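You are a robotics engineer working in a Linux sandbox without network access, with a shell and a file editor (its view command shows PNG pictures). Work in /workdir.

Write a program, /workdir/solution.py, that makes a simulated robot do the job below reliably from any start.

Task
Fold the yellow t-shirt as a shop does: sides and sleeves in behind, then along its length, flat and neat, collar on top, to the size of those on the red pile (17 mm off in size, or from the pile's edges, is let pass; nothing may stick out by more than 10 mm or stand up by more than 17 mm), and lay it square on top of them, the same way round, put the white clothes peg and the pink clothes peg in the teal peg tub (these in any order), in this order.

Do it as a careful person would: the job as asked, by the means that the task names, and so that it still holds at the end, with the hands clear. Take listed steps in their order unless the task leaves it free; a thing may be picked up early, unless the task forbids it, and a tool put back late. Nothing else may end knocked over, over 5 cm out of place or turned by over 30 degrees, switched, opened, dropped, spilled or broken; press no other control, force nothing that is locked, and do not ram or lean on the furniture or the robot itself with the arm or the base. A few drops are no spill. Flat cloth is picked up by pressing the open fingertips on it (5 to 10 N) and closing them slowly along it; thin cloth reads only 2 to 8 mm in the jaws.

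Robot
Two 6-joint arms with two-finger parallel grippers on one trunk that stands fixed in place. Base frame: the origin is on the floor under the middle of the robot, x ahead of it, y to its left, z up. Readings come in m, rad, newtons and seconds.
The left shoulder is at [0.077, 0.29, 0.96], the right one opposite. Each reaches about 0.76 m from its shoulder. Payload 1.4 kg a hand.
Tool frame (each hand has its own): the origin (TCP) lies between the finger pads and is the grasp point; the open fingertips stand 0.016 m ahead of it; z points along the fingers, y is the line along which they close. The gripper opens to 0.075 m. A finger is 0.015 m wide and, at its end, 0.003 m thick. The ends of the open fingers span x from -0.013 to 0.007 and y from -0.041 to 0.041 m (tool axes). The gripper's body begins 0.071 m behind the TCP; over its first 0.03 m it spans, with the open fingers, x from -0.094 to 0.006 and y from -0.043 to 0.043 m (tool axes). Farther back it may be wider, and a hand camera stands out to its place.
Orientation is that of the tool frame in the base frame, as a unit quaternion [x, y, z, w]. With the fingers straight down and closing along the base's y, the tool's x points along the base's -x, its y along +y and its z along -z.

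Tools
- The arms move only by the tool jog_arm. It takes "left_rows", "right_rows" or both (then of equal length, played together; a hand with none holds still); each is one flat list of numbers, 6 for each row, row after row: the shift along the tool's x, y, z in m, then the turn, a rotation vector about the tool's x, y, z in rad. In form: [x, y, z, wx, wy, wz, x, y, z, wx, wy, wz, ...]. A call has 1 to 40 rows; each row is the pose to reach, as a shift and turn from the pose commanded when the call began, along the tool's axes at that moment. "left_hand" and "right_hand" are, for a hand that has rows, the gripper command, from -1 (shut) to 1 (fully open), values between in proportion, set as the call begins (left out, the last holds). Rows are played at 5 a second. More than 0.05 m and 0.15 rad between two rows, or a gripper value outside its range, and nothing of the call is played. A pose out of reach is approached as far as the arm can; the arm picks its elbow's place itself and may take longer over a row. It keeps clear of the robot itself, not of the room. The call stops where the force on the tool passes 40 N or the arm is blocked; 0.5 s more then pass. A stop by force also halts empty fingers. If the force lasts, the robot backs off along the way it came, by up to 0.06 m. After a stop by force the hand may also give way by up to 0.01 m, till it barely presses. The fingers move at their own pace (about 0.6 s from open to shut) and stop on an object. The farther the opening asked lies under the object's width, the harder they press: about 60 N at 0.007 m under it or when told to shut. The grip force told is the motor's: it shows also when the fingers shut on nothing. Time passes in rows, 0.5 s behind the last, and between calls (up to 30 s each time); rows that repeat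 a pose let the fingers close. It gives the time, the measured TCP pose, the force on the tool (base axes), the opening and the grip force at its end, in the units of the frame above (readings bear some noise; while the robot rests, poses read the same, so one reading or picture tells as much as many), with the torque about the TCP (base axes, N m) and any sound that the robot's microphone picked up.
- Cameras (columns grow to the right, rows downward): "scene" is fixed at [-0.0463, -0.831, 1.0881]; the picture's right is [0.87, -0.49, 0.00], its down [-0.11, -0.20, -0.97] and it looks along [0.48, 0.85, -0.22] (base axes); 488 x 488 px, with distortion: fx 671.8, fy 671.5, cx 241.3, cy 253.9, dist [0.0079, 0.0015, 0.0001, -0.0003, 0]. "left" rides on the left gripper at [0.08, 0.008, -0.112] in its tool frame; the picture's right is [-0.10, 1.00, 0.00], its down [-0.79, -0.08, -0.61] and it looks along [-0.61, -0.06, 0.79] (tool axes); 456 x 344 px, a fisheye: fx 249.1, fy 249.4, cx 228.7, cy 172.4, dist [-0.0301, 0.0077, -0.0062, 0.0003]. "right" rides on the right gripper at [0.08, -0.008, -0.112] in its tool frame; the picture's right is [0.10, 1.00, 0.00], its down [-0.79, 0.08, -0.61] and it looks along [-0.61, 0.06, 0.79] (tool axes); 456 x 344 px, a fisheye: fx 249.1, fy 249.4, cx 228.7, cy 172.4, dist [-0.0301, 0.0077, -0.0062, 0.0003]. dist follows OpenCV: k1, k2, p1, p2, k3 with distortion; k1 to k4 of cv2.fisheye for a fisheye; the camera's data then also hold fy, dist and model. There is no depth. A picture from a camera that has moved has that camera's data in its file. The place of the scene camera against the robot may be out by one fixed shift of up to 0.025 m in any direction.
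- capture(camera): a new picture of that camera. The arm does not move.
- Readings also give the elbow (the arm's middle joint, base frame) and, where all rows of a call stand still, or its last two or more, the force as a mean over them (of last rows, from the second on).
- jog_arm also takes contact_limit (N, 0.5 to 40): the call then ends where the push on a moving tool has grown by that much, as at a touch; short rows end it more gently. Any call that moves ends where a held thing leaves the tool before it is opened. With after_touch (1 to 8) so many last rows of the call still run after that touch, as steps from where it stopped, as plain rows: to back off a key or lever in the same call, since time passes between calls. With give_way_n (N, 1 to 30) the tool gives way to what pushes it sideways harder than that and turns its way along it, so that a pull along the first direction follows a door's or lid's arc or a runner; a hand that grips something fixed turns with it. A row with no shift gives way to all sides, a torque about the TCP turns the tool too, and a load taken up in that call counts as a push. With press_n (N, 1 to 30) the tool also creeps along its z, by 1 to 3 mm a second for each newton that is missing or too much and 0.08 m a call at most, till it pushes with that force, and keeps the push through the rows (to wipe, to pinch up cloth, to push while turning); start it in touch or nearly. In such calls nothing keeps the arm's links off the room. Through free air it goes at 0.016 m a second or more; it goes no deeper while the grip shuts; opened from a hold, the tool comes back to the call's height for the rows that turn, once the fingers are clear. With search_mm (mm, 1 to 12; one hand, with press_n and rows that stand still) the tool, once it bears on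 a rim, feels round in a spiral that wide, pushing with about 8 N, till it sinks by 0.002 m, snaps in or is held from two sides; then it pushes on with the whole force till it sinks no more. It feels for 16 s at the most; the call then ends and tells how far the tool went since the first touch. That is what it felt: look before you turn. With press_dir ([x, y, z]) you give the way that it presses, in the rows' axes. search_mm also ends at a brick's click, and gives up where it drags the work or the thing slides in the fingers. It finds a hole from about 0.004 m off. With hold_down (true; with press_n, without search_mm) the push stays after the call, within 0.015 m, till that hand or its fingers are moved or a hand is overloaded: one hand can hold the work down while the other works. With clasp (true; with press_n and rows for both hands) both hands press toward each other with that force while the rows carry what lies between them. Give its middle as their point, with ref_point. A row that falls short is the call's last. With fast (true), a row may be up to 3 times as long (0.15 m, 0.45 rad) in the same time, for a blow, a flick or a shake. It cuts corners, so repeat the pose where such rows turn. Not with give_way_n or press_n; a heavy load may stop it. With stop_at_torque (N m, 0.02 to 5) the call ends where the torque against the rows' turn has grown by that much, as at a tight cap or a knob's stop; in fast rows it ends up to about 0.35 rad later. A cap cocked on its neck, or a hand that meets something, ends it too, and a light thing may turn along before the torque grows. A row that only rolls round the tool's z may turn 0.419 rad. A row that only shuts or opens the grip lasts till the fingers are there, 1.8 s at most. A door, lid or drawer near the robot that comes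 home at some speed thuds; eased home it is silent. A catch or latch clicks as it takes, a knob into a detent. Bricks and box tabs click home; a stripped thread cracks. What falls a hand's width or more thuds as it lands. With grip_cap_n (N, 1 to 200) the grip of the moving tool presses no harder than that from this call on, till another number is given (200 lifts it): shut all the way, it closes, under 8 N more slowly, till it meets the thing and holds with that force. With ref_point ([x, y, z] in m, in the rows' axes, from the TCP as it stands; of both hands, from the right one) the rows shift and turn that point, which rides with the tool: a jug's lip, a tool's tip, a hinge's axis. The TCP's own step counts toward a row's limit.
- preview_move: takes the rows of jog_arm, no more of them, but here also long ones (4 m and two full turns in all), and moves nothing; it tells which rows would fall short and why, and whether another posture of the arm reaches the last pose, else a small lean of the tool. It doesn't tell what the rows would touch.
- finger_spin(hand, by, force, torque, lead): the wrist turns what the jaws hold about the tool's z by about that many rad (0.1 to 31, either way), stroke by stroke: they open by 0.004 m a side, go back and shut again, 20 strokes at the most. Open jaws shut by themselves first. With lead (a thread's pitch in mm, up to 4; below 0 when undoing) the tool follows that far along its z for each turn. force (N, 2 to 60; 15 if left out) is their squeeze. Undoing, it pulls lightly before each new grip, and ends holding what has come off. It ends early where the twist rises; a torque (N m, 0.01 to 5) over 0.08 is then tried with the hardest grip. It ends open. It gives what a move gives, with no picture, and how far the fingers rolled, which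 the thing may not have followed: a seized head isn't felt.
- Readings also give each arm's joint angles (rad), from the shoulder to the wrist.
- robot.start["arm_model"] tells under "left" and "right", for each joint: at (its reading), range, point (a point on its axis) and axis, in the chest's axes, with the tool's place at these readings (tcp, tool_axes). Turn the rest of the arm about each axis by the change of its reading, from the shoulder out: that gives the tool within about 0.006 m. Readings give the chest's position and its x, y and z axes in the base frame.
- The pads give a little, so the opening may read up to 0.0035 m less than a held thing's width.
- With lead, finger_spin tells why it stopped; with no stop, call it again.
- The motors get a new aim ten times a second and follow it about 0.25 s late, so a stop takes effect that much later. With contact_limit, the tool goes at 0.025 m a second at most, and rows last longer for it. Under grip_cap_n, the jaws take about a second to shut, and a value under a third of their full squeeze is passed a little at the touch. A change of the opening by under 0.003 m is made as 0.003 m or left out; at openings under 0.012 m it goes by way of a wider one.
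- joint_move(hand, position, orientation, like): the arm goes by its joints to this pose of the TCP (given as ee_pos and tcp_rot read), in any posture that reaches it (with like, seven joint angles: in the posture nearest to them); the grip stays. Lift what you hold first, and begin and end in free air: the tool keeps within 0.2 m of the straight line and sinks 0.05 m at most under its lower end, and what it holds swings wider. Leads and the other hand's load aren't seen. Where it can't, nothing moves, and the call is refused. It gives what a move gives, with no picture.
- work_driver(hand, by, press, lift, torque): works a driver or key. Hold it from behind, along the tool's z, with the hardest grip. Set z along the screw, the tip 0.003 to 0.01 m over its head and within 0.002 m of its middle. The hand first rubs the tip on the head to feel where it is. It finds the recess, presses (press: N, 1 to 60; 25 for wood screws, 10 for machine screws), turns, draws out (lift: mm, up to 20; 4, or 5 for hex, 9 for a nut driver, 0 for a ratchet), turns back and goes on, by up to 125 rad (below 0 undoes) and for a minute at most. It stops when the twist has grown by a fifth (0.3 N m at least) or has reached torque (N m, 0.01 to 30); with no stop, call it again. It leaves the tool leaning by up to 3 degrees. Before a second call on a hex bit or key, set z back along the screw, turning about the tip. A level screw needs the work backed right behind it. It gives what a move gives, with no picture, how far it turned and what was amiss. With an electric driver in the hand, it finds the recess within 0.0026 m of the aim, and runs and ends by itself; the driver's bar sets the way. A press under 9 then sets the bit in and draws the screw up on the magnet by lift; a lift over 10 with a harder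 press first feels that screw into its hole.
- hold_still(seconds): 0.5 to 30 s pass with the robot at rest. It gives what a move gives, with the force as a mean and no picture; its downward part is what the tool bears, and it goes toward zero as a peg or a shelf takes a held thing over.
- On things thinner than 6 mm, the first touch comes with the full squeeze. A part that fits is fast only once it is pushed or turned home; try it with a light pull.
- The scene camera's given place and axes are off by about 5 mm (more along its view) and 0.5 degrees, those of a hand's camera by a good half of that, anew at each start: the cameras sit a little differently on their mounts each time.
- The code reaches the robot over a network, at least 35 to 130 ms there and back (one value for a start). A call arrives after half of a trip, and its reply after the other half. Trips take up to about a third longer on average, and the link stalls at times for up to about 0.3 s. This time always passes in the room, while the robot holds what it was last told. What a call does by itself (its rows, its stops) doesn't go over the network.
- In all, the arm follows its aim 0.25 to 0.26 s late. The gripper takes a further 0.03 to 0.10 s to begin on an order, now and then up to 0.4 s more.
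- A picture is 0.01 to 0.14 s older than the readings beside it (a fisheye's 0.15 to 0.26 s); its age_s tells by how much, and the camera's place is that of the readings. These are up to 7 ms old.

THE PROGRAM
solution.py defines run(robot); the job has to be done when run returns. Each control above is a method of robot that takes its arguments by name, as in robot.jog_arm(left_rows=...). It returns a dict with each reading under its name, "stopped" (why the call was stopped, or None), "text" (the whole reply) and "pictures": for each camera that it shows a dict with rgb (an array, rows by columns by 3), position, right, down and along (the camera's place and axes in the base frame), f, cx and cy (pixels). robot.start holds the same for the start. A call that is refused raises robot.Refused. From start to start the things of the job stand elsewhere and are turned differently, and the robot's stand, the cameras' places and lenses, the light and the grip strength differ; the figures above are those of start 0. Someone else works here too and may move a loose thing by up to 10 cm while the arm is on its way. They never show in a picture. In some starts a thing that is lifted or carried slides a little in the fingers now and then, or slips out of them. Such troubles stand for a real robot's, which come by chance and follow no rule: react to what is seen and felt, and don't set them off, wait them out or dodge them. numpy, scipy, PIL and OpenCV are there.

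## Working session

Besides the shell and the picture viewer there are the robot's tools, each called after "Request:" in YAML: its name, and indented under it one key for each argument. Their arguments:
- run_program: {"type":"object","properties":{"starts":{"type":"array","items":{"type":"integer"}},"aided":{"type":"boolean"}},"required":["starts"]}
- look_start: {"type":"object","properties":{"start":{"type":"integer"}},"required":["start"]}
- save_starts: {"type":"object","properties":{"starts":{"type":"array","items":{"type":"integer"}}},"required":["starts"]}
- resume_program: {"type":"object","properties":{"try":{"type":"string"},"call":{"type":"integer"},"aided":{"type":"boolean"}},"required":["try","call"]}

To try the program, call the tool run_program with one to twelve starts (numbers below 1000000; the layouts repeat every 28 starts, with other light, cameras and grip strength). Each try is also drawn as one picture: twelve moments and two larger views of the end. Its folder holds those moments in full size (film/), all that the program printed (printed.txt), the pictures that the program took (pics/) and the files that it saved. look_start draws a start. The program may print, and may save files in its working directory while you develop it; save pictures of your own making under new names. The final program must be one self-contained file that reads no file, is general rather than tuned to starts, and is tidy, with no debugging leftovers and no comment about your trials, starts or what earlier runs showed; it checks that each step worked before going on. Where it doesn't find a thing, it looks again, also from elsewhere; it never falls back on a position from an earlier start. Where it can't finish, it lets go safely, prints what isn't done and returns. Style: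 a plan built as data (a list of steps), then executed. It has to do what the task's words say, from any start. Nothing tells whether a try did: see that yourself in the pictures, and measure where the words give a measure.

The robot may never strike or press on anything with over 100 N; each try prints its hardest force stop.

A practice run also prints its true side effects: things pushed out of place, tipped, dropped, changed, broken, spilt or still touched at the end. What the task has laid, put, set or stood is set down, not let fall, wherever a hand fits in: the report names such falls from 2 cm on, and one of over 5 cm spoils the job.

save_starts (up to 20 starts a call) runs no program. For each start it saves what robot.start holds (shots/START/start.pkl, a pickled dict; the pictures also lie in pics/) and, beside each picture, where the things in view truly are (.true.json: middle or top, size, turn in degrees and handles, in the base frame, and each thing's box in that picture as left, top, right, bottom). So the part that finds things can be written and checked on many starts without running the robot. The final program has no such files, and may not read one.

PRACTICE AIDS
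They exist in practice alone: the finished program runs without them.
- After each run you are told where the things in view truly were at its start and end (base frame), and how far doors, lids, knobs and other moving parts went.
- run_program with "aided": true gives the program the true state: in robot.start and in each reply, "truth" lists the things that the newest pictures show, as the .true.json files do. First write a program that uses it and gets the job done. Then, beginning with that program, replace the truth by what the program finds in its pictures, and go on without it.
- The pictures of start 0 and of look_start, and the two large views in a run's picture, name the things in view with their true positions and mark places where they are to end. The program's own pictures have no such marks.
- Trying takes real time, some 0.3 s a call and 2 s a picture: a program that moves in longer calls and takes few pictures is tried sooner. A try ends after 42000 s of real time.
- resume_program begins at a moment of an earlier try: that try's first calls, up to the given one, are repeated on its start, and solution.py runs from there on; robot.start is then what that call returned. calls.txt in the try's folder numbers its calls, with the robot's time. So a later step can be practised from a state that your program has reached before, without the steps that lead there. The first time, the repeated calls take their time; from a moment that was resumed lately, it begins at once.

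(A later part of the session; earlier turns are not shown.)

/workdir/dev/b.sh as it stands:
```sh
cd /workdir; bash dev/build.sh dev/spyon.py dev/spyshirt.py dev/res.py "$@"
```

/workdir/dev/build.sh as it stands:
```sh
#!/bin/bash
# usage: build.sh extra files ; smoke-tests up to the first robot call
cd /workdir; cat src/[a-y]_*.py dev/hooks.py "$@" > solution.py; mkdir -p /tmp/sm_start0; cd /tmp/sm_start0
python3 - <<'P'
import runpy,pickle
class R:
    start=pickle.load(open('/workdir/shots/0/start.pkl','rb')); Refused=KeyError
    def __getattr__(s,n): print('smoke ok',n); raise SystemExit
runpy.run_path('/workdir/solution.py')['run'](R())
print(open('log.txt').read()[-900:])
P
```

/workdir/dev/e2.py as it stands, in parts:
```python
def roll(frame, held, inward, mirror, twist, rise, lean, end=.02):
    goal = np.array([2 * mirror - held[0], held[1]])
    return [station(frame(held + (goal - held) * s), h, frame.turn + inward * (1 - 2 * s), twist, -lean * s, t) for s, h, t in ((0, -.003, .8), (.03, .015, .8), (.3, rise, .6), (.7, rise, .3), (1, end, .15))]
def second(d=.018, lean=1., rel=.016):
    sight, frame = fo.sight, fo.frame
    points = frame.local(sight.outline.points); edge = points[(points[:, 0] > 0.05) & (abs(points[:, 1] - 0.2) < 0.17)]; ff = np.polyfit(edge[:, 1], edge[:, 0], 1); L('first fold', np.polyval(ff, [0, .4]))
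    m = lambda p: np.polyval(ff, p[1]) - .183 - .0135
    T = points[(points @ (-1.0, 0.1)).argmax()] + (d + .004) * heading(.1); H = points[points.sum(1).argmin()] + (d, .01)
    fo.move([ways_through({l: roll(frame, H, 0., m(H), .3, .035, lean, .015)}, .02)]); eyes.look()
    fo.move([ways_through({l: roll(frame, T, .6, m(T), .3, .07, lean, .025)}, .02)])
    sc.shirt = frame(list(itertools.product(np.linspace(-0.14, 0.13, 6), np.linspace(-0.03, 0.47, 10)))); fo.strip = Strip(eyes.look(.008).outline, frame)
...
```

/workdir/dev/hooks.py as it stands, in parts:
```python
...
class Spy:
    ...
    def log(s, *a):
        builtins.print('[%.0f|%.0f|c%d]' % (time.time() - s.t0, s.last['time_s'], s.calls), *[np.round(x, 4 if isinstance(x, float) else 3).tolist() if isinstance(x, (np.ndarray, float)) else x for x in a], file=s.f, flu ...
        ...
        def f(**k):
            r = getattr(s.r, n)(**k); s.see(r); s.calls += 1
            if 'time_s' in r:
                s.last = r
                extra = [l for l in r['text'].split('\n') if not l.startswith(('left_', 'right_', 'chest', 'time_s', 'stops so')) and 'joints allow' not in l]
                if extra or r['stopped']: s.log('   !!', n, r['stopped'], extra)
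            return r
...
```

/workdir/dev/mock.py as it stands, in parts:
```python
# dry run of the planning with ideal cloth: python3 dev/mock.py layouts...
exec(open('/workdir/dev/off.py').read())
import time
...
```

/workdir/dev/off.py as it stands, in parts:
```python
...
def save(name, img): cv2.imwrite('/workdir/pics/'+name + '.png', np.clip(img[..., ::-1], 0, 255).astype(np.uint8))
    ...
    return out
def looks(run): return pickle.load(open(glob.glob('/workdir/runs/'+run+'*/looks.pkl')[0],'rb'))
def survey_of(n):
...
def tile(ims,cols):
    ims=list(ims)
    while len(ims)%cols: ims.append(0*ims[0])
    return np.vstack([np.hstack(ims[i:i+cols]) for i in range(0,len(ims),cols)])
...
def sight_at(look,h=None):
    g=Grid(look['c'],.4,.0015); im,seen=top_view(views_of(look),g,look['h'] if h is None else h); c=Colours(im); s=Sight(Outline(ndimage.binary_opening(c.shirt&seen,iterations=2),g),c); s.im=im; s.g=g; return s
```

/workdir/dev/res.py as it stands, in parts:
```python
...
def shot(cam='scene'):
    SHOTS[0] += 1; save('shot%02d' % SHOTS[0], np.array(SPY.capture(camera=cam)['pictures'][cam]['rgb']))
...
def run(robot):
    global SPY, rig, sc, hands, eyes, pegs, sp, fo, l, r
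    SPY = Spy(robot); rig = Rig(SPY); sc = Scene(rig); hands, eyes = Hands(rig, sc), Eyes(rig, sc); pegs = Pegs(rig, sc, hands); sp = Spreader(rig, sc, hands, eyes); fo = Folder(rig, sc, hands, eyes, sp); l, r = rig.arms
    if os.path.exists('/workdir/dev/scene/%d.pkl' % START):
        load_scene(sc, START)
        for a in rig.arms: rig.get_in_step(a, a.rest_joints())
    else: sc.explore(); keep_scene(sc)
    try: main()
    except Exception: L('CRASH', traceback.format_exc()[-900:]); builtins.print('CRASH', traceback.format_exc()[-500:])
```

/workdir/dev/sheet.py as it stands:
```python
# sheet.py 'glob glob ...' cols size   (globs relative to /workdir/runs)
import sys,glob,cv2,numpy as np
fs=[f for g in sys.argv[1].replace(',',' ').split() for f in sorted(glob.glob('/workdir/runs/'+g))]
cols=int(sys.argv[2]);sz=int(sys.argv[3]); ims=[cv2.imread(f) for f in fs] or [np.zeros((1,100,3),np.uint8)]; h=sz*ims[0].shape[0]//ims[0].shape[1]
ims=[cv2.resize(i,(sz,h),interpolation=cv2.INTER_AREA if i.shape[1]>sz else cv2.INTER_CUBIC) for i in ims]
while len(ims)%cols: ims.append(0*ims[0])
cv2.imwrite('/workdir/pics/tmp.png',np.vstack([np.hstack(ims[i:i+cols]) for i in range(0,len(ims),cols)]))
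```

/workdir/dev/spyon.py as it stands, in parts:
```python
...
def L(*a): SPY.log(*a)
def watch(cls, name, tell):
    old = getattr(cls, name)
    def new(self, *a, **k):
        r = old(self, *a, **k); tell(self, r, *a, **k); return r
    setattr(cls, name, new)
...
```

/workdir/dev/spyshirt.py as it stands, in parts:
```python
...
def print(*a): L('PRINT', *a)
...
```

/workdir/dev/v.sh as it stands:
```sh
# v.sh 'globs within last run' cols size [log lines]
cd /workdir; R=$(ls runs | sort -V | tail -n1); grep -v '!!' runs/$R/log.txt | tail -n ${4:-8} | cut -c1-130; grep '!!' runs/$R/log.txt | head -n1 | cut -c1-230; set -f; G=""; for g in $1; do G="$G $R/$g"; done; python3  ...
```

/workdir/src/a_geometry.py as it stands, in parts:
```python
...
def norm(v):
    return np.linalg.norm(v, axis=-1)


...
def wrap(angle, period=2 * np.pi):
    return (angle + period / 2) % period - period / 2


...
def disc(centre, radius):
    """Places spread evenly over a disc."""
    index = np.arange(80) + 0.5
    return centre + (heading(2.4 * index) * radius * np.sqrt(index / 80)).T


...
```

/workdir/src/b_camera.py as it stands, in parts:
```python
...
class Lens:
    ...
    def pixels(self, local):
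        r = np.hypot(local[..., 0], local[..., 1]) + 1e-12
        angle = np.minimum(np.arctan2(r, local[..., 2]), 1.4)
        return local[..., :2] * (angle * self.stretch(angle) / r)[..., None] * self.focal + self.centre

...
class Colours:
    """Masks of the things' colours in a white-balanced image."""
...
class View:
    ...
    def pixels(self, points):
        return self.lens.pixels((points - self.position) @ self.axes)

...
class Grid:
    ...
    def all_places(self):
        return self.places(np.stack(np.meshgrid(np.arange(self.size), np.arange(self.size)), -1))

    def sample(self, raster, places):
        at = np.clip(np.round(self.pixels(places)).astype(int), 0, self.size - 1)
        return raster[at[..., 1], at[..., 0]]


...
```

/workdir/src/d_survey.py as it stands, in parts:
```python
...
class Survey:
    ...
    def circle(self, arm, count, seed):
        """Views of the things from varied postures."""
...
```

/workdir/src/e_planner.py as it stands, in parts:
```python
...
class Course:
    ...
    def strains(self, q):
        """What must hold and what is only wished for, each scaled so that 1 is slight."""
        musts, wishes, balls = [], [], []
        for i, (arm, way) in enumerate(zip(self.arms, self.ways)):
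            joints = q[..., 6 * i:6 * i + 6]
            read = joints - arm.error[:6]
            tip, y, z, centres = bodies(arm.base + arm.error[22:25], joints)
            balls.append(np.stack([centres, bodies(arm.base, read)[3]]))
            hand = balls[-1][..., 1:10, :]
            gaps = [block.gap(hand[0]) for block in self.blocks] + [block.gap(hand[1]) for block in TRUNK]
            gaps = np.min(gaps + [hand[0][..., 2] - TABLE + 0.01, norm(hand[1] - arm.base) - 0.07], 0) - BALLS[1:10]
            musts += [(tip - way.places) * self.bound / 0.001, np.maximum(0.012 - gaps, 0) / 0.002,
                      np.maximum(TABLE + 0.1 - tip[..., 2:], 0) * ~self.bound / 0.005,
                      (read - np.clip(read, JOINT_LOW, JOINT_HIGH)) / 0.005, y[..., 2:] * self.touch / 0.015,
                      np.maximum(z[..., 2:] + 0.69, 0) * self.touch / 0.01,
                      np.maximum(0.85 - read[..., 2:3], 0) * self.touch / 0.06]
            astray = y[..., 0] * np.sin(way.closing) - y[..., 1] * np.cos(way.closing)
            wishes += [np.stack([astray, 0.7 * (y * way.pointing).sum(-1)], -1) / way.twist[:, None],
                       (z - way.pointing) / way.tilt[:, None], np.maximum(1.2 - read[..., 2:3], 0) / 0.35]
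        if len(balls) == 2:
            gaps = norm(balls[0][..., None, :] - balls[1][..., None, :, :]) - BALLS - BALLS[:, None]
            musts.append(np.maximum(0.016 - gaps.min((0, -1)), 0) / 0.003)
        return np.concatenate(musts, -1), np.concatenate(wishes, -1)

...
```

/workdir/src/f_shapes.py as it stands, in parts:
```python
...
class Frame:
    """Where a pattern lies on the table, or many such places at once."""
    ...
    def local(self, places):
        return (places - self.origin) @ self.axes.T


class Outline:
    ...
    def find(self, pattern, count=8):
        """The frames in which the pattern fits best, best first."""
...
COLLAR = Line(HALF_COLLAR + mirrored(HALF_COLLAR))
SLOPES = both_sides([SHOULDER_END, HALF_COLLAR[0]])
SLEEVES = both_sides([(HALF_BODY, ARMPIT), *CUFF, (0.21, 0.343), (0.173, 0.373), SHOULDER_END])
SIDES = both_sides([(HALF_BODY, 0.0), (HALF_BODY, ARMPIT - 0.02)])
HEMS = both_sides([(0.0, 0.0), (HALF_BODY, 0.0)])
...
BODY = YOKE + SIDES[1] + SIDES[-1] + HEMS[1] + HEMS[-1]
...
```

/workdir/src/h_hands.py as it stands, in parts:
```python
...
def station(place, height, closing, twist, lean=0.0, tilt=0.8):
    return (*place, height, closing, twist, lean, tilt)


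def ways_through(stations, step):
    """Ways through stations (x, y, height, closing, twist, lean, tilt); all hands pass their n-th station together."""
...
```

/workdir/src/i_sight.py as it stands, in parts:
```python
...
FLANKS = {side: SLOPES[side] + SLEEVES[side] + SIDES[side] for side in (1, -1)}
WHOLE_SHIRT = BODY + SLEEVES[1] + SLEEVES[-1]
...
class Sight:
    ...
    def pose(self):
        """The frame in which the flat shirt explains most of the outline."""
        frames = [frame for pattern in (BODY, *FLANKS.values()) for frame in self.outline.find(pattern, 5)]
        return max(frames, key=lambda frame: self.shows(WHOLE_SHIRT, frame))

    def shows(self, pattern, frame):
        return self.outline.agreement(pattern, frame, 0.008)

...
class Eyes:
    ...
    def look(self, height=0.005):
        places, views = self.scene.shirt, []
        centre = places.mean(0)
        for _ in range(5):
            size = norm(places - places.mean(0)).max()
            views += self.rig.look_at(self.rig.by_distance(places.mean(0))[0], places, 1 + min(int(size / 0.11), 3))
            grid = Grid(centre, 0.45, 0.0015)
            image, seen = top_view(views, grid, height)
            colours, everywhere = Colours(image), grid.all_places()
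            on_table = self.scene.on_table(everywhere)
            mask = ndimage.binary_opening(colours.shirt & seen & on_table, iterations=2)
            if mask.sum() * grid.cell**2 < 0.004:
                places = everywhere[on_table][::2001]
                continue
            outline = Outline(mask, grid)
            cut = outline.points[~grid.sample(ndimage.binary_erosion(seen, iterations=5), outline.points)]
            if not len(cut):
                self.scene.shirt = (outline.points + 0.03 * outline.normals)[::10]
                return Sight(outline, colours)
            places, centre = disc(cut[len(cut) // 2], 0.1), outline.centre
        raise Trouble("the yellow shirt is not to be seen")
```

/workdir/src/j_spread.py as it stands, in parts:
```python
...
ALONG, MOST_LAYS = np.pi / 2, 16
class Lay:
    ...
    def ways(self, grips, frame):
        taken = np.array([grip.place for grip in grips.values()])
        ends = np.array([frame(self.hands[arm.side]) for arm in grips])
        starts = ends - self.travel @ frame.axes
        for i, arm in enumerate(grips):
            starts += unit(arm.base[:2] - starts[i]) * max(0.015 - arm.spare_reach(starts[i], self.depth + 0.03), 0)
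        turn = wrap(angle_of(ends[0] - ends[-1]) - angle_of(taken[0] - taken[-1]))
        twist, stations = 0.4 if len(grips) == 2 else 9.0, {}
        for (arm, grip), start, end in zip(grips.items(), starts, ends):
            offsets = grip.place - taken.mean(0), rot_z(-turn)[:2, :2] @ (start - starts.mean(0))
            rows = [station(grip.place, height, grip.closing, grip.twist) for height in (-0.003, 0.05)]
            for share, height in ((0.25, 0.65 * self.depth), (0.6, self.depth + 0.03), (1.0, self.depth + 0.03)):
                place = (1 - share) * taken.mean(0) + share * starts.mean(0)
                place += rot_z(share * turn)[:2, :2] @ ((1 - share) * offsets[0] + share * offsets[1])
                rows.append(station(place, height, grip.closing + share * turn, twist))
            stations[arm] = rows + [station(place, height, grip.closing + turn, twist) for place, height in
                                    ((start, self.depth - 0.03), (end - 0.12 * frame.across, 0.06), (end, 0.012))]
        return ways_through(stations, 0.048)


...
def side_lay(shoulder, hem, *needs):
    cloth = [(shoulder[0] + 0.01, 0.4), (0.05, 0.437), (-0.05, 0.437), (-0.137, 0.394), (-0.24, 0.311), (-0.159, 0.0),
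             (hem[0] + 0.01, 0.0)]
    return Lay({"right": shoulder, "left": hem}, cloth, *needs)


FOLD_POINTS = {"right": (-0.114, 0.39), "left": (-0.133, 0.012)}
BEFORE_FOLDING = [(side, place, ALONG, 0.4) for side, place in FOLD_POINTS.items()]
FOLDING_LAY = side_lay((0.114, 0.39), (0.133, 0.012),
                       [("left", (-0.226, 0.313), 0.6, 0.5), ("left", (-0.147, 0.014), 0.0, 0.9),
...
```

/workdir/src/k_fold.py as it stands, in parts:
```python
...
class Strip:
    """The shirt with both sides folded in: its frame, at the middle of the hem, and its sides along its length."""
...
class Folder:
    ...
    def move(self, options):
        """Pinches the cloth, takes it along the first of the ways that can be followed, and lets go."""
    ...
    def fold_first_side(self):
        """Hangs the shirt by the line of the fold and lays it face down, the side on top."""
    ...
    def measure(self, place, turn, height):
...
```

View /workdir/pics/tmp.png

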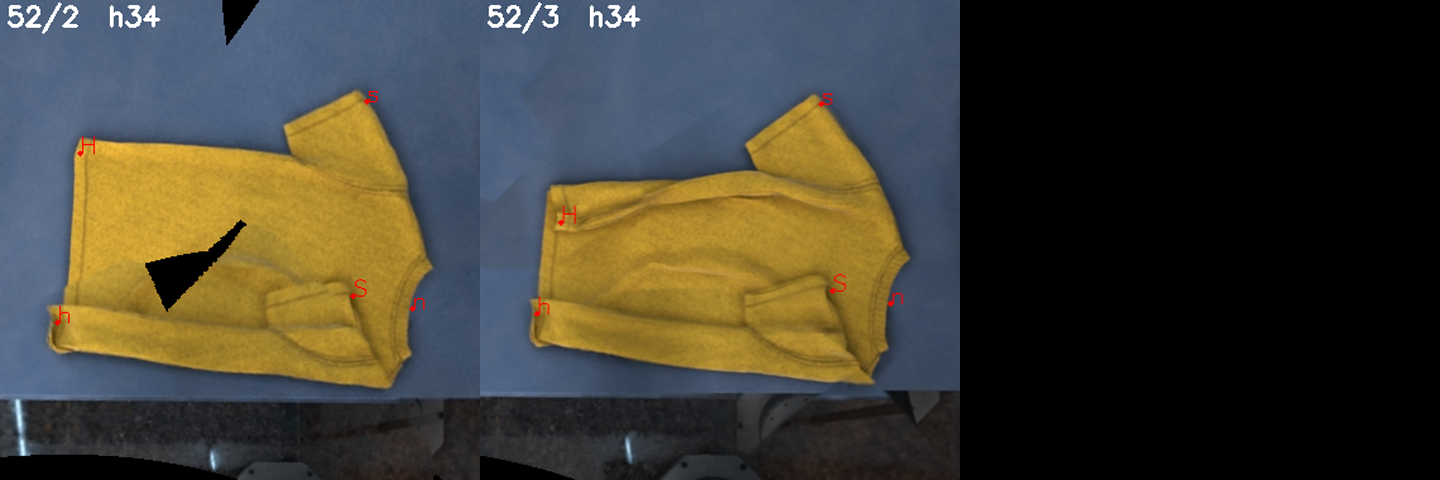

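```bash
cd /workdir && cat > dev/e3.py <<'E'
def sleeve(lean=1.):
    sight = eyes.look(); frame = sight.outline.find(COLLAR + SLOPES[-1] + SLEEVES[-1])[0]
    points = frame.local(sight.outline.points); edge = points[(points[:, 0] > 0.04) & (abs(points[:, 1] - 0.2) < 0.17)]; ff = np.polyfit(edge[:, 1], edge[:, 0], 1); L('first fold', np.polyval(ff, [0, .4]))
    frame = Frame(frame(np.polyval(ff, 0.), 0.), frame.turn - ff[0]); points = frame.local(sight.outline.points)
    T = points[(points @ (-1.0, 0.1)).argmax()] + (.025, 0.)
    fo.move([ways_through({l: roll(frame, T, .6, -.183 - .0135, .3, .07, lean, .025)}, .02)]); frame = Frame(frame(-.092, 0), frame.turn)
    sc.shirt = frame(list(itertools.product(np.linspace(-0.14, 0.13, 6), np.linspace(-0.03, 0.47, 10)))); fo.strip = Strip(eyes.look(.008).outline, frame)
def collar(tow=.13, end=0.):
    strip, frame, S = fo.strip, fo.strip.frame, {}
    for arm, side in ((r, 1), (l, -1)):
        x = side * (strip.widths[1] / 2 - 0.017); top = strip.points[abs(strip.points[:, 0] - x) < 0.004, 1].max() - 0.018; L('top', top)
        S[arm] = [station(frame(x, y), h, frame.turn - ALONG - .7 * side * k, .25, lean, tilt) for y, h, k, lean, tilt in (
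            (top, -.003, 1, 0, .8), (top + .015, .02, 1, 0, .8), (top + tow - .01, .07, 1, 0, .8), (top + tow - .04, .09, .6, 0, .8), (tow + .255, .09, -.4, -.3, .8), (tow + end + .09, .075, -1, -.7, .5), (tow + end, .022, -1, -1., .25))]
    c = fo.move([ways_through(S, .025)])
    fo.measure(frame(0, tow + .07), frame.turn + np.pi, 0.)
def main():
    sc.shirt = disc(np.array([.46, .22]), .25); sleeve(); collar()
E
sed -i 's/np.maximum(0.016 - gaps.min/np.maximum(0.024 - gaps.min/' src/e_planner.py; bash dev/b.sh dev/e2.py dev/e3.py; sed -i "s/L('CRASH', traceback.format_exc()\[-900:\]); builtins.print('CRASH', traceback.format_exc()\[-500:\])/L('CRASH', *[x.strip() for x in traceback.format_exc().split('\\\\n') if '~~' not in x and '^^' not in x][-6:])/" dev/res.py; sed -i 's/cut -c1-130/cut -c1-400/' dev/v.sh; bash dev/b.sh dev/e2.py dev/e3.py
```

```text
smoke ok joint_move
smoke ok joint_move
```

Request:
resume_program:
  try: "037_start52"
  call: 225
  aided: true

```text
start 52: the program ran to its end; ended at 379 s after 32 calls; force stops 0; side effects: none; picture: runs/038_start52/film.png
truly, at the start (base frame, m): yellow t-shirt middle [0.603, 0.07, 0.766], its own corners (two of the hem, then the upper outer ends) [[0.622, 0.071, 0.741], [0.568, 0.11, 0.741], [0.533, 0.134, 0.745], [0.693, 0.029, 0.741]], the middle of its top edge [0.556, 0.175, 0.741], 24% lying open; white clothes peg middle [0.494, -0.101, 0.748], turned -68.0 degrees; teal peg tub top [0.454, -0.288, 0.744], turned -66.0 degrees; pink clothes peg middle [0.418, -0.145, 0.748], turned 150.0 degrees; teal peg tub middle [0.454, -0.288, 0.76], turned -66.0 degrees; folded red t-shirt middle [0.678, -0.182, 0.771], turned -100.0 degrees; folded red t-shirt middle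 [0.676, -0.183, 0.75], turned -103.0 degrees
truly, at the end (base frame, m): yellow t-shirt middle [0.444, 0.214, 0.748], its own corners (two of the hem, then the upper outer ends) [[0.414, 0.441, 0.747], [0.52, 0.414, 0.761], [0.395, 0.144, 0.767], [0.44, 0.089, 0.747]], the middle of its top edge [0.425, 0.02, 0.742], 56% lying open; white clothes peg middle [0.575, -0.366, 0.748], turned -145.0 degrees; pink clothes peg middle [0.383, -0.382, 0.748], turned 147.0 degrees; folded red t-shirt middle [0.676, -0.183, 0.75], turned -103.0 degrees; folded red t-shirt middle [0.678, -0.182, 0.771], turned -100.0 degrees; teal peg tub middle [0.454, -0.288, 0.76], turned -66.0 degrees
```

```bash
cd /workdir && bash dev/v.sh 'look0[2-9]*.png shot*.png' 2 520 18
```

```text
[5|346|c10]   RECOVER left
[8|348|c13] look 1  0.103 [0.458, 0.21]
[8|348|c13] first fold [0.071, 0.102]
[8|348|c13]   course l 27 46 0.1
[23|355|c17]   pinch True [3.0] [[2.0, 1.0, 1.0]]
[42|359|c18]   follow True [2.8] [[-1.0, 3.0, -2.0]]
[61|370|c27] look 2  0.084 [0.432, 0.232]
[61|370|c27]   strip [0.214, 0.193] 0.4376 0.0088
[61|370|c27] top 0.3974
[61|370|c27] top 0.4057
[62|370|c27]   course rl 36 244 1.8
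[96|379|c32]   pinch False [35.7, 36.1] [[-5.0, 3.0, 114.0], [-5.0, -3.0, 112.0]]
[96|379|c32] CRASH File "solution.py", line 1929, in collar c = fo.move([ways_through(S, .025)]) File "solution.py", line 1488, in move raise Trouble("the fingers did not get hold of the shirt") <run_path>.Trouble: the fingers did not get hold of the shirt 
[4|344|c8]    !! jog_arm None ["left hand out of reach, approached as far as the arm can: row 4 (row 4: the arm can't take that pose from this posture; short by 0.013 m and 0.017 rad)"]
```

View /workdir/pics/tmp.png

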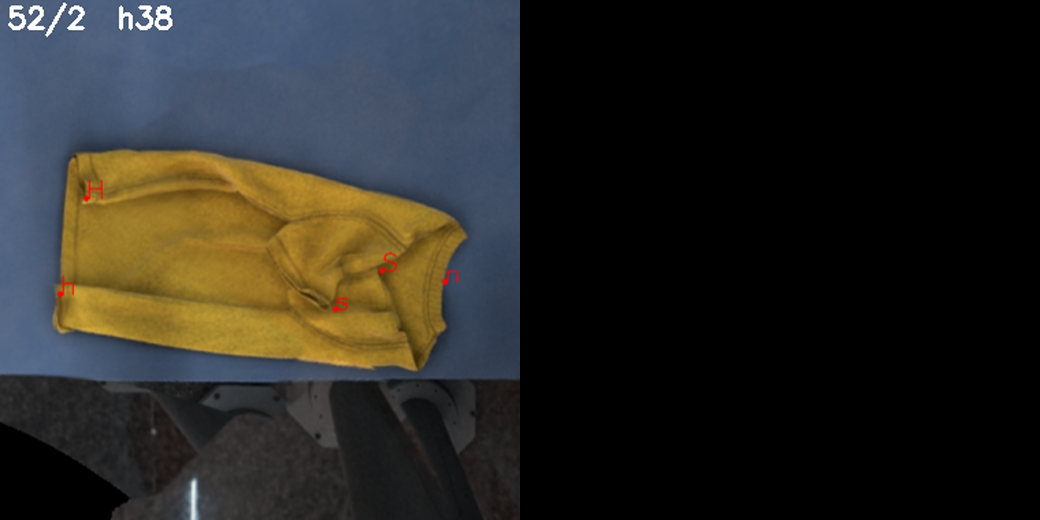

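```bash
cd /workdir
grep 'first fold' runs/037*/log.txt; cat > /tmp/a.py <<'E'
exec(open('/workdir/dev/off.py').read())
LOWER=SIDES[1]+SIDES[-1]+HEMS[1]+HEMS[-1]; ims=[]
for n in (0,3,8,19,21,25,32,48,54):
    Ls=looks('031_start%d/'%n)
    for k,x in enumerate(Ls):
        if x['note'] not in ('ends','side') or (n in (8,32,48) and x['note']=='side'): continue
        s=sight_at(x); F=[f for p in (BODY,LOWER,*FLANKS.values()) for f in s.outline.find(p,5)]; f=max(F,key=lambda f:s.shows(WHOLE_SHIRT,f))
        im=s.im.copy()
        for p in s.g.pixels(f(WHOLE_SHIRT.points)).astype(int)[::2]: cv2.circle(im,tuple(p),1,(255,255,255),-1)
        im=cv2.resize(im[60:-60,60:-60],(280,280),interpolation=cv2.INTER_AREA)
        cv2.putText(im,'%d/%d '%(n,k+1)+' '.join('%.0f'%(100*s.shows(p,f)) for p in (FLANKS[1],FLANKS[-1],LOWER,WHOLE_SHIRT)),(2,18),0,.6,(255,255,255),2); ims.append(im)
save('tmp',tile(ims,6))
E
sed -i "s#run+'\*/looks.pkl'#run.rstrip('/')+'/looks.pkl'#" dev/off.py; python3 /tmp/a.py
```

```text
[73|314|c24] first fold [0.097, 0.104]
```

View /workdir/pics/tmp.png

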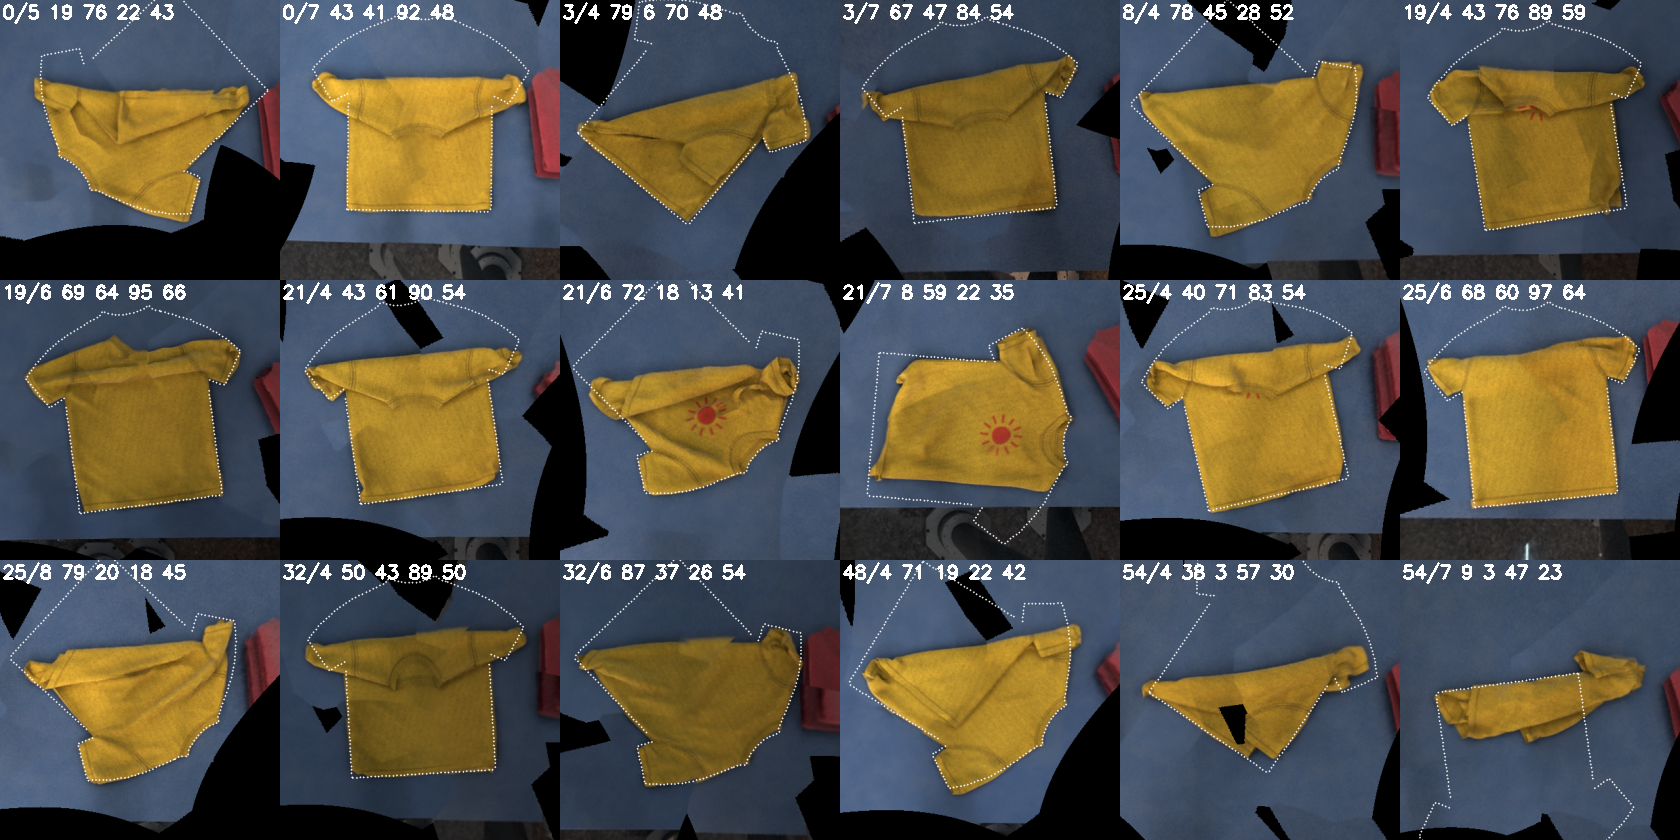

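```bash
cd /workdir && cat > /tmp/a.py <<'E'
exec(open('/workdir/dev/off.py').read())
import re
np.set_printoptions(precision=3,suppress=True)
for run in ['031_start%d'%n for n in (8,29,32,40,48,52)]+['037_start52']:
    Ls=looks(run); f=None
    for line in open('/workdir/runs/%s/log.txt'%run):
        m=re.search(r'  lay \[(.*), (.*)\] (.*)',line)
        if m: f=Frame((float(m[1]),float(m[2])),float(m[3]))
        m=re.search(r'\] look (\d+) (side|first_side|ends|any|end) ',line)
        if m:
            s=sight_at(Ls[int(m[1])-1]); P=f.local(s.outline.points)
            if 'side' in m[2]:
                g=s.pose(); c=Colours(s.im); pl=s.g.all_places(); near=(norm(pl-g(0,.283))<.055)&(s.im.sum(2)>30); red=np.log(c.smooth[...,0]/c.smooth[...,1]); ins=ndimage.binary_erosion(s.outline.mask,iterations=4)
                print(run[-2:],m[1],m[2],f.local(g.origin),'%.2f'%wrap(g.turn-f.turn),'near',np.array([P[abs(P[:,1]-y)<.01,0].max() for y in (.03,.37)]),'print',len(s.print),(c.print&near).sum(),(c.print&ins&~near).sum())
            elif run[-2:] in('29','40','52'): print(run[-2:],m[1],m[2],P.min(0),P.max(0))
E
python3 /tmp/a.py
```

```text
t8 5 side [ 0.041 -0.007] 0.13 near [0.199 0.151] print 0 0 0
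t8 6 side [ 0.04  -0.003] -0.01 near [0.164 0.155] print 41 33 9
t8 7 side [0.043 0.005] -0.02 near [0.167 0.15 ] print 0 0 0
t8 8 side [ 0.058 -0.003] 0.02 near [0.174 0.152] print 90 82 11
29 2 any [-0.435 -0.113] [0.032 0.056]
29 3 end [-0.443 -0.068] [0.021 0.127]
29 4 ends [-0.273 -0.017] [0.046 0.462]
29 5 side [ 0.037 -0.007] 0.07 near [0.19  0.147] print 0 0 0
29 6 side [ 0.064 -0.014] 0.08 near [0.175 0.141] print 938 908 66
29 7 first_side [ 0.082 -0.003] 0.12 near [0.156 0.143] print 0 0 0
32 7 side [ 0.025 -0.014] 0.10 near [0.184 0.145] print 0 0 0
32 8 side [ 0.053 -0.012] 0.02 near [0.173 0.157] print 1190 1124 81
32 9 first_side [ 0.079 -0.006] 0.14 near [0.155 0.139] print 0 0 0
40 2 any [-0.425 -0.103] [0.034 0.072]
40 3 end [-0.467 -0.086] [0.016 0.115]
40 4 ends [-0.319 -0.015] [0.035 0.48 ]
40 5 side [ 0.028 -0.013] 0.05 near [0.184 0.153] print 0 0 0
40 6 side [ 0.074 -0.013] 0.06 near [0.18 0.15] print 624 608 25
40 7 first_side [ 0.081 -0.001] 0.04 near [0.16  0.158] print 0 0 0
48 5 side [ 0.034 -0.017] 0.10 near [0.185 0.147] print 0 0 0
48 6 side [ 0.069 -0.001] 0.02 near [0.177 0.162] print 648 633 27
48 7 first_side [0.081 0.004] 0.07 near [0.158 0.15 ] print 0 0 0
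52 2 any [-0.434 -0.081] [0.031 0.144]
52 3 end [-0.466 -0.107] [0.006 0.082]
52 4 ends [-0.285 -0.018] [0.028 0.477]
52 5 side [0.018 0.005] 0.03 near [0.177 0.157] print 0 0 0
52 6 side [ 0.073 -0.01 ] 0.07 near [0.178 0.154] print 658 642 22
52 7 first_side [0.078 0.   ] 0.07 near [0.149 0.159] print 0 0 0
```

```bash
cd /workdir && python3 - <<'E'
import sys; sys.path.insert(0,'/workdir/dev'); from ed import sub
sub('src/j','''((start, self.depth - 0.03), (end - 0.12 * frame.across, 0.06), (end, 0.012))]
        return ways_through(stations, 0.048)''','''((start, self.depth - 0.03), (end - 0.12 * frame.across, 0.06),
                                     (end - 0.04 * frame.across, 0.028), (end, 0.012))]
        return ways_through(stations, np.array([25, 48, 48, 48, 30, 40, 22, 11]) / 1000)''',
'FOLD_POINTS = {"right": (-0.114, 0.39), "left": (-0.133, 0.012)}','FOLD_POINTS = {"right": (-0.1, 0.393), "left": (-0.1, 0.012)}',
'side_lay((0.114, 0.39), (0.133, 0.012),','side_lay((0.1, 0.393), (0.1, 0.012),')
sub('src/i','''            cut = outline.points[~grid.sample(ndimage.binary_erosion(seen, iterations=5), outline.points)]
''','''            whole = np.r_[outline.points, everywhere[::10, ::10][outline.mask[::10, ::10] > 0]]
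            cut = whole[~grid.sample(ndimage.binary_erosion(seen, iterations=5), whole)]
''','''        places, views = self.scene.shirt, []
        centre = places.mean(0)
''','''        centre, views = self.scene.shirt.mean(0), []
        places = np.vstack([centre + (self.scene.shirt[k::1 + k] - centre) * share
                            for k, share in enumerate((1.0, 0.75, 0.5, 0.25))])
''')
E
cat > dev/e4.py <<'E'
watch(Hands, 'follow', lambda *a: (shot('left'), shot('right')))
def main():
    sc.shirt = disc(np.array([.5, .2]), .25); fo.sight = eyes.look(); fo.frame = fo.sight.pose(); fo.fold_first_side()
    g, f = fo.frame, sp.laid; P = g.local(fo.sight.outline.points); L(f.local(g.origin), wrap(g.turn - f.turn), np.array([P[abs(P[:,1]-y)<.004,0].max() for y in (.02,.1,.2,.3,.38)]))
E
bash dev/b.sh dev/e4.py
```

```text
smoke ok joint_move
```

Request:
resume_program:
  try: "031_start52"
  call: 185
  aided: true

```text
start 52: the program ran to its end; ended at 314 s after 28 calls; force stops 0; side effects: none; picture: runs/039_start52/film.png
truly, at the start (base frame, m): yellow t-shirt middle [0.603, 0.07, 0.766], its own corners (two of the hem, then the upper outer ends) [[0.622, 0.071, 0.741], [0.568, 0.11, 0.741], [0.533, 0.134, 0.745], [0.693, 0.029, 0.741]], the middle of its top edge [0.556, 0.175, 0.741], 24% lying open; white clothes peg middle [0.494, -0.101, 0.748], turned -68.0 degrees; teal peg tub top [0.454, -0.288, 0.744], turned -66.0 degrees; pink clothes peg middle [0.418, -0.145, 0.748], turned 150.0 degrees; teal peg tub middle [0.454, -0.288, 0.76], turned -66.0 degrees; folded red t-shirt middle [0.678, -0.182, 0.771], turned -100.0 degrees; folded red t-shirt middle [0.676, -0.183, 0.75], turned -103.0 degrees
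truly, at the end (base frame, m): yellow t-shirt middle [0.468, 0.213, 0.746], its own corners (two of the hem, then the upper outer ends) [[0.433, 0.439, 0.747], [0.587, 0.427, 0.742], [0.661, 0.088, 0.745], [0.466, 0.084, 0.75]], the middle of its top edge [0.415, 0.028, 0.742], 71% lying open; white clothes peg middle [0.575, -0.366, 0.748], turned -145.0 degrees; teal peg tub top [0.454, -0.288, 0.744], turned -66.0 degrees; pink clothes peg middle [0.383, -0.382, 0.748], turned 147.0 degrees; folded red t-shirt middle [0.678, -0.182, 0.771], turned -100.0 degrees; folded red t-shirt middle [0.676, -0.183, 0.75], turned -103.0 degrees; teal peg tub middle [0.454, -0.288, 0.76], turned -66.0 degrees
```

```bash
cd /workdir && bash dev/v.sh 'look0[2-9]*.png shot*.png' 3 420 7
```

```text
[10|290|c13]   pose [0.455, 0.399] 3.03 up [0.94, 0.06, 0.89, 0.67]
[11|290|c13]   lay [0.475, 0.438] 3.04
[11|290|c13]   course lr 43 117 0.1
[38|298|c17]   pinch True [2.3, 2.3] [[1.0, 4.0, 1.0], [-3.0, -7.0, -1.0]]
[75|305|c18]   follow True [2.1, 2.1] [[0.0, -2.0, 1.0], [0.0, -1.0, 1.0]]
[89|314|c28] look 2  0.106 [0.469, 0.222]
[89|314|c28] [0.039, 0.002] 0.0241 [0.084, 0.082, 0.078, 0.078, 0.089]
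```

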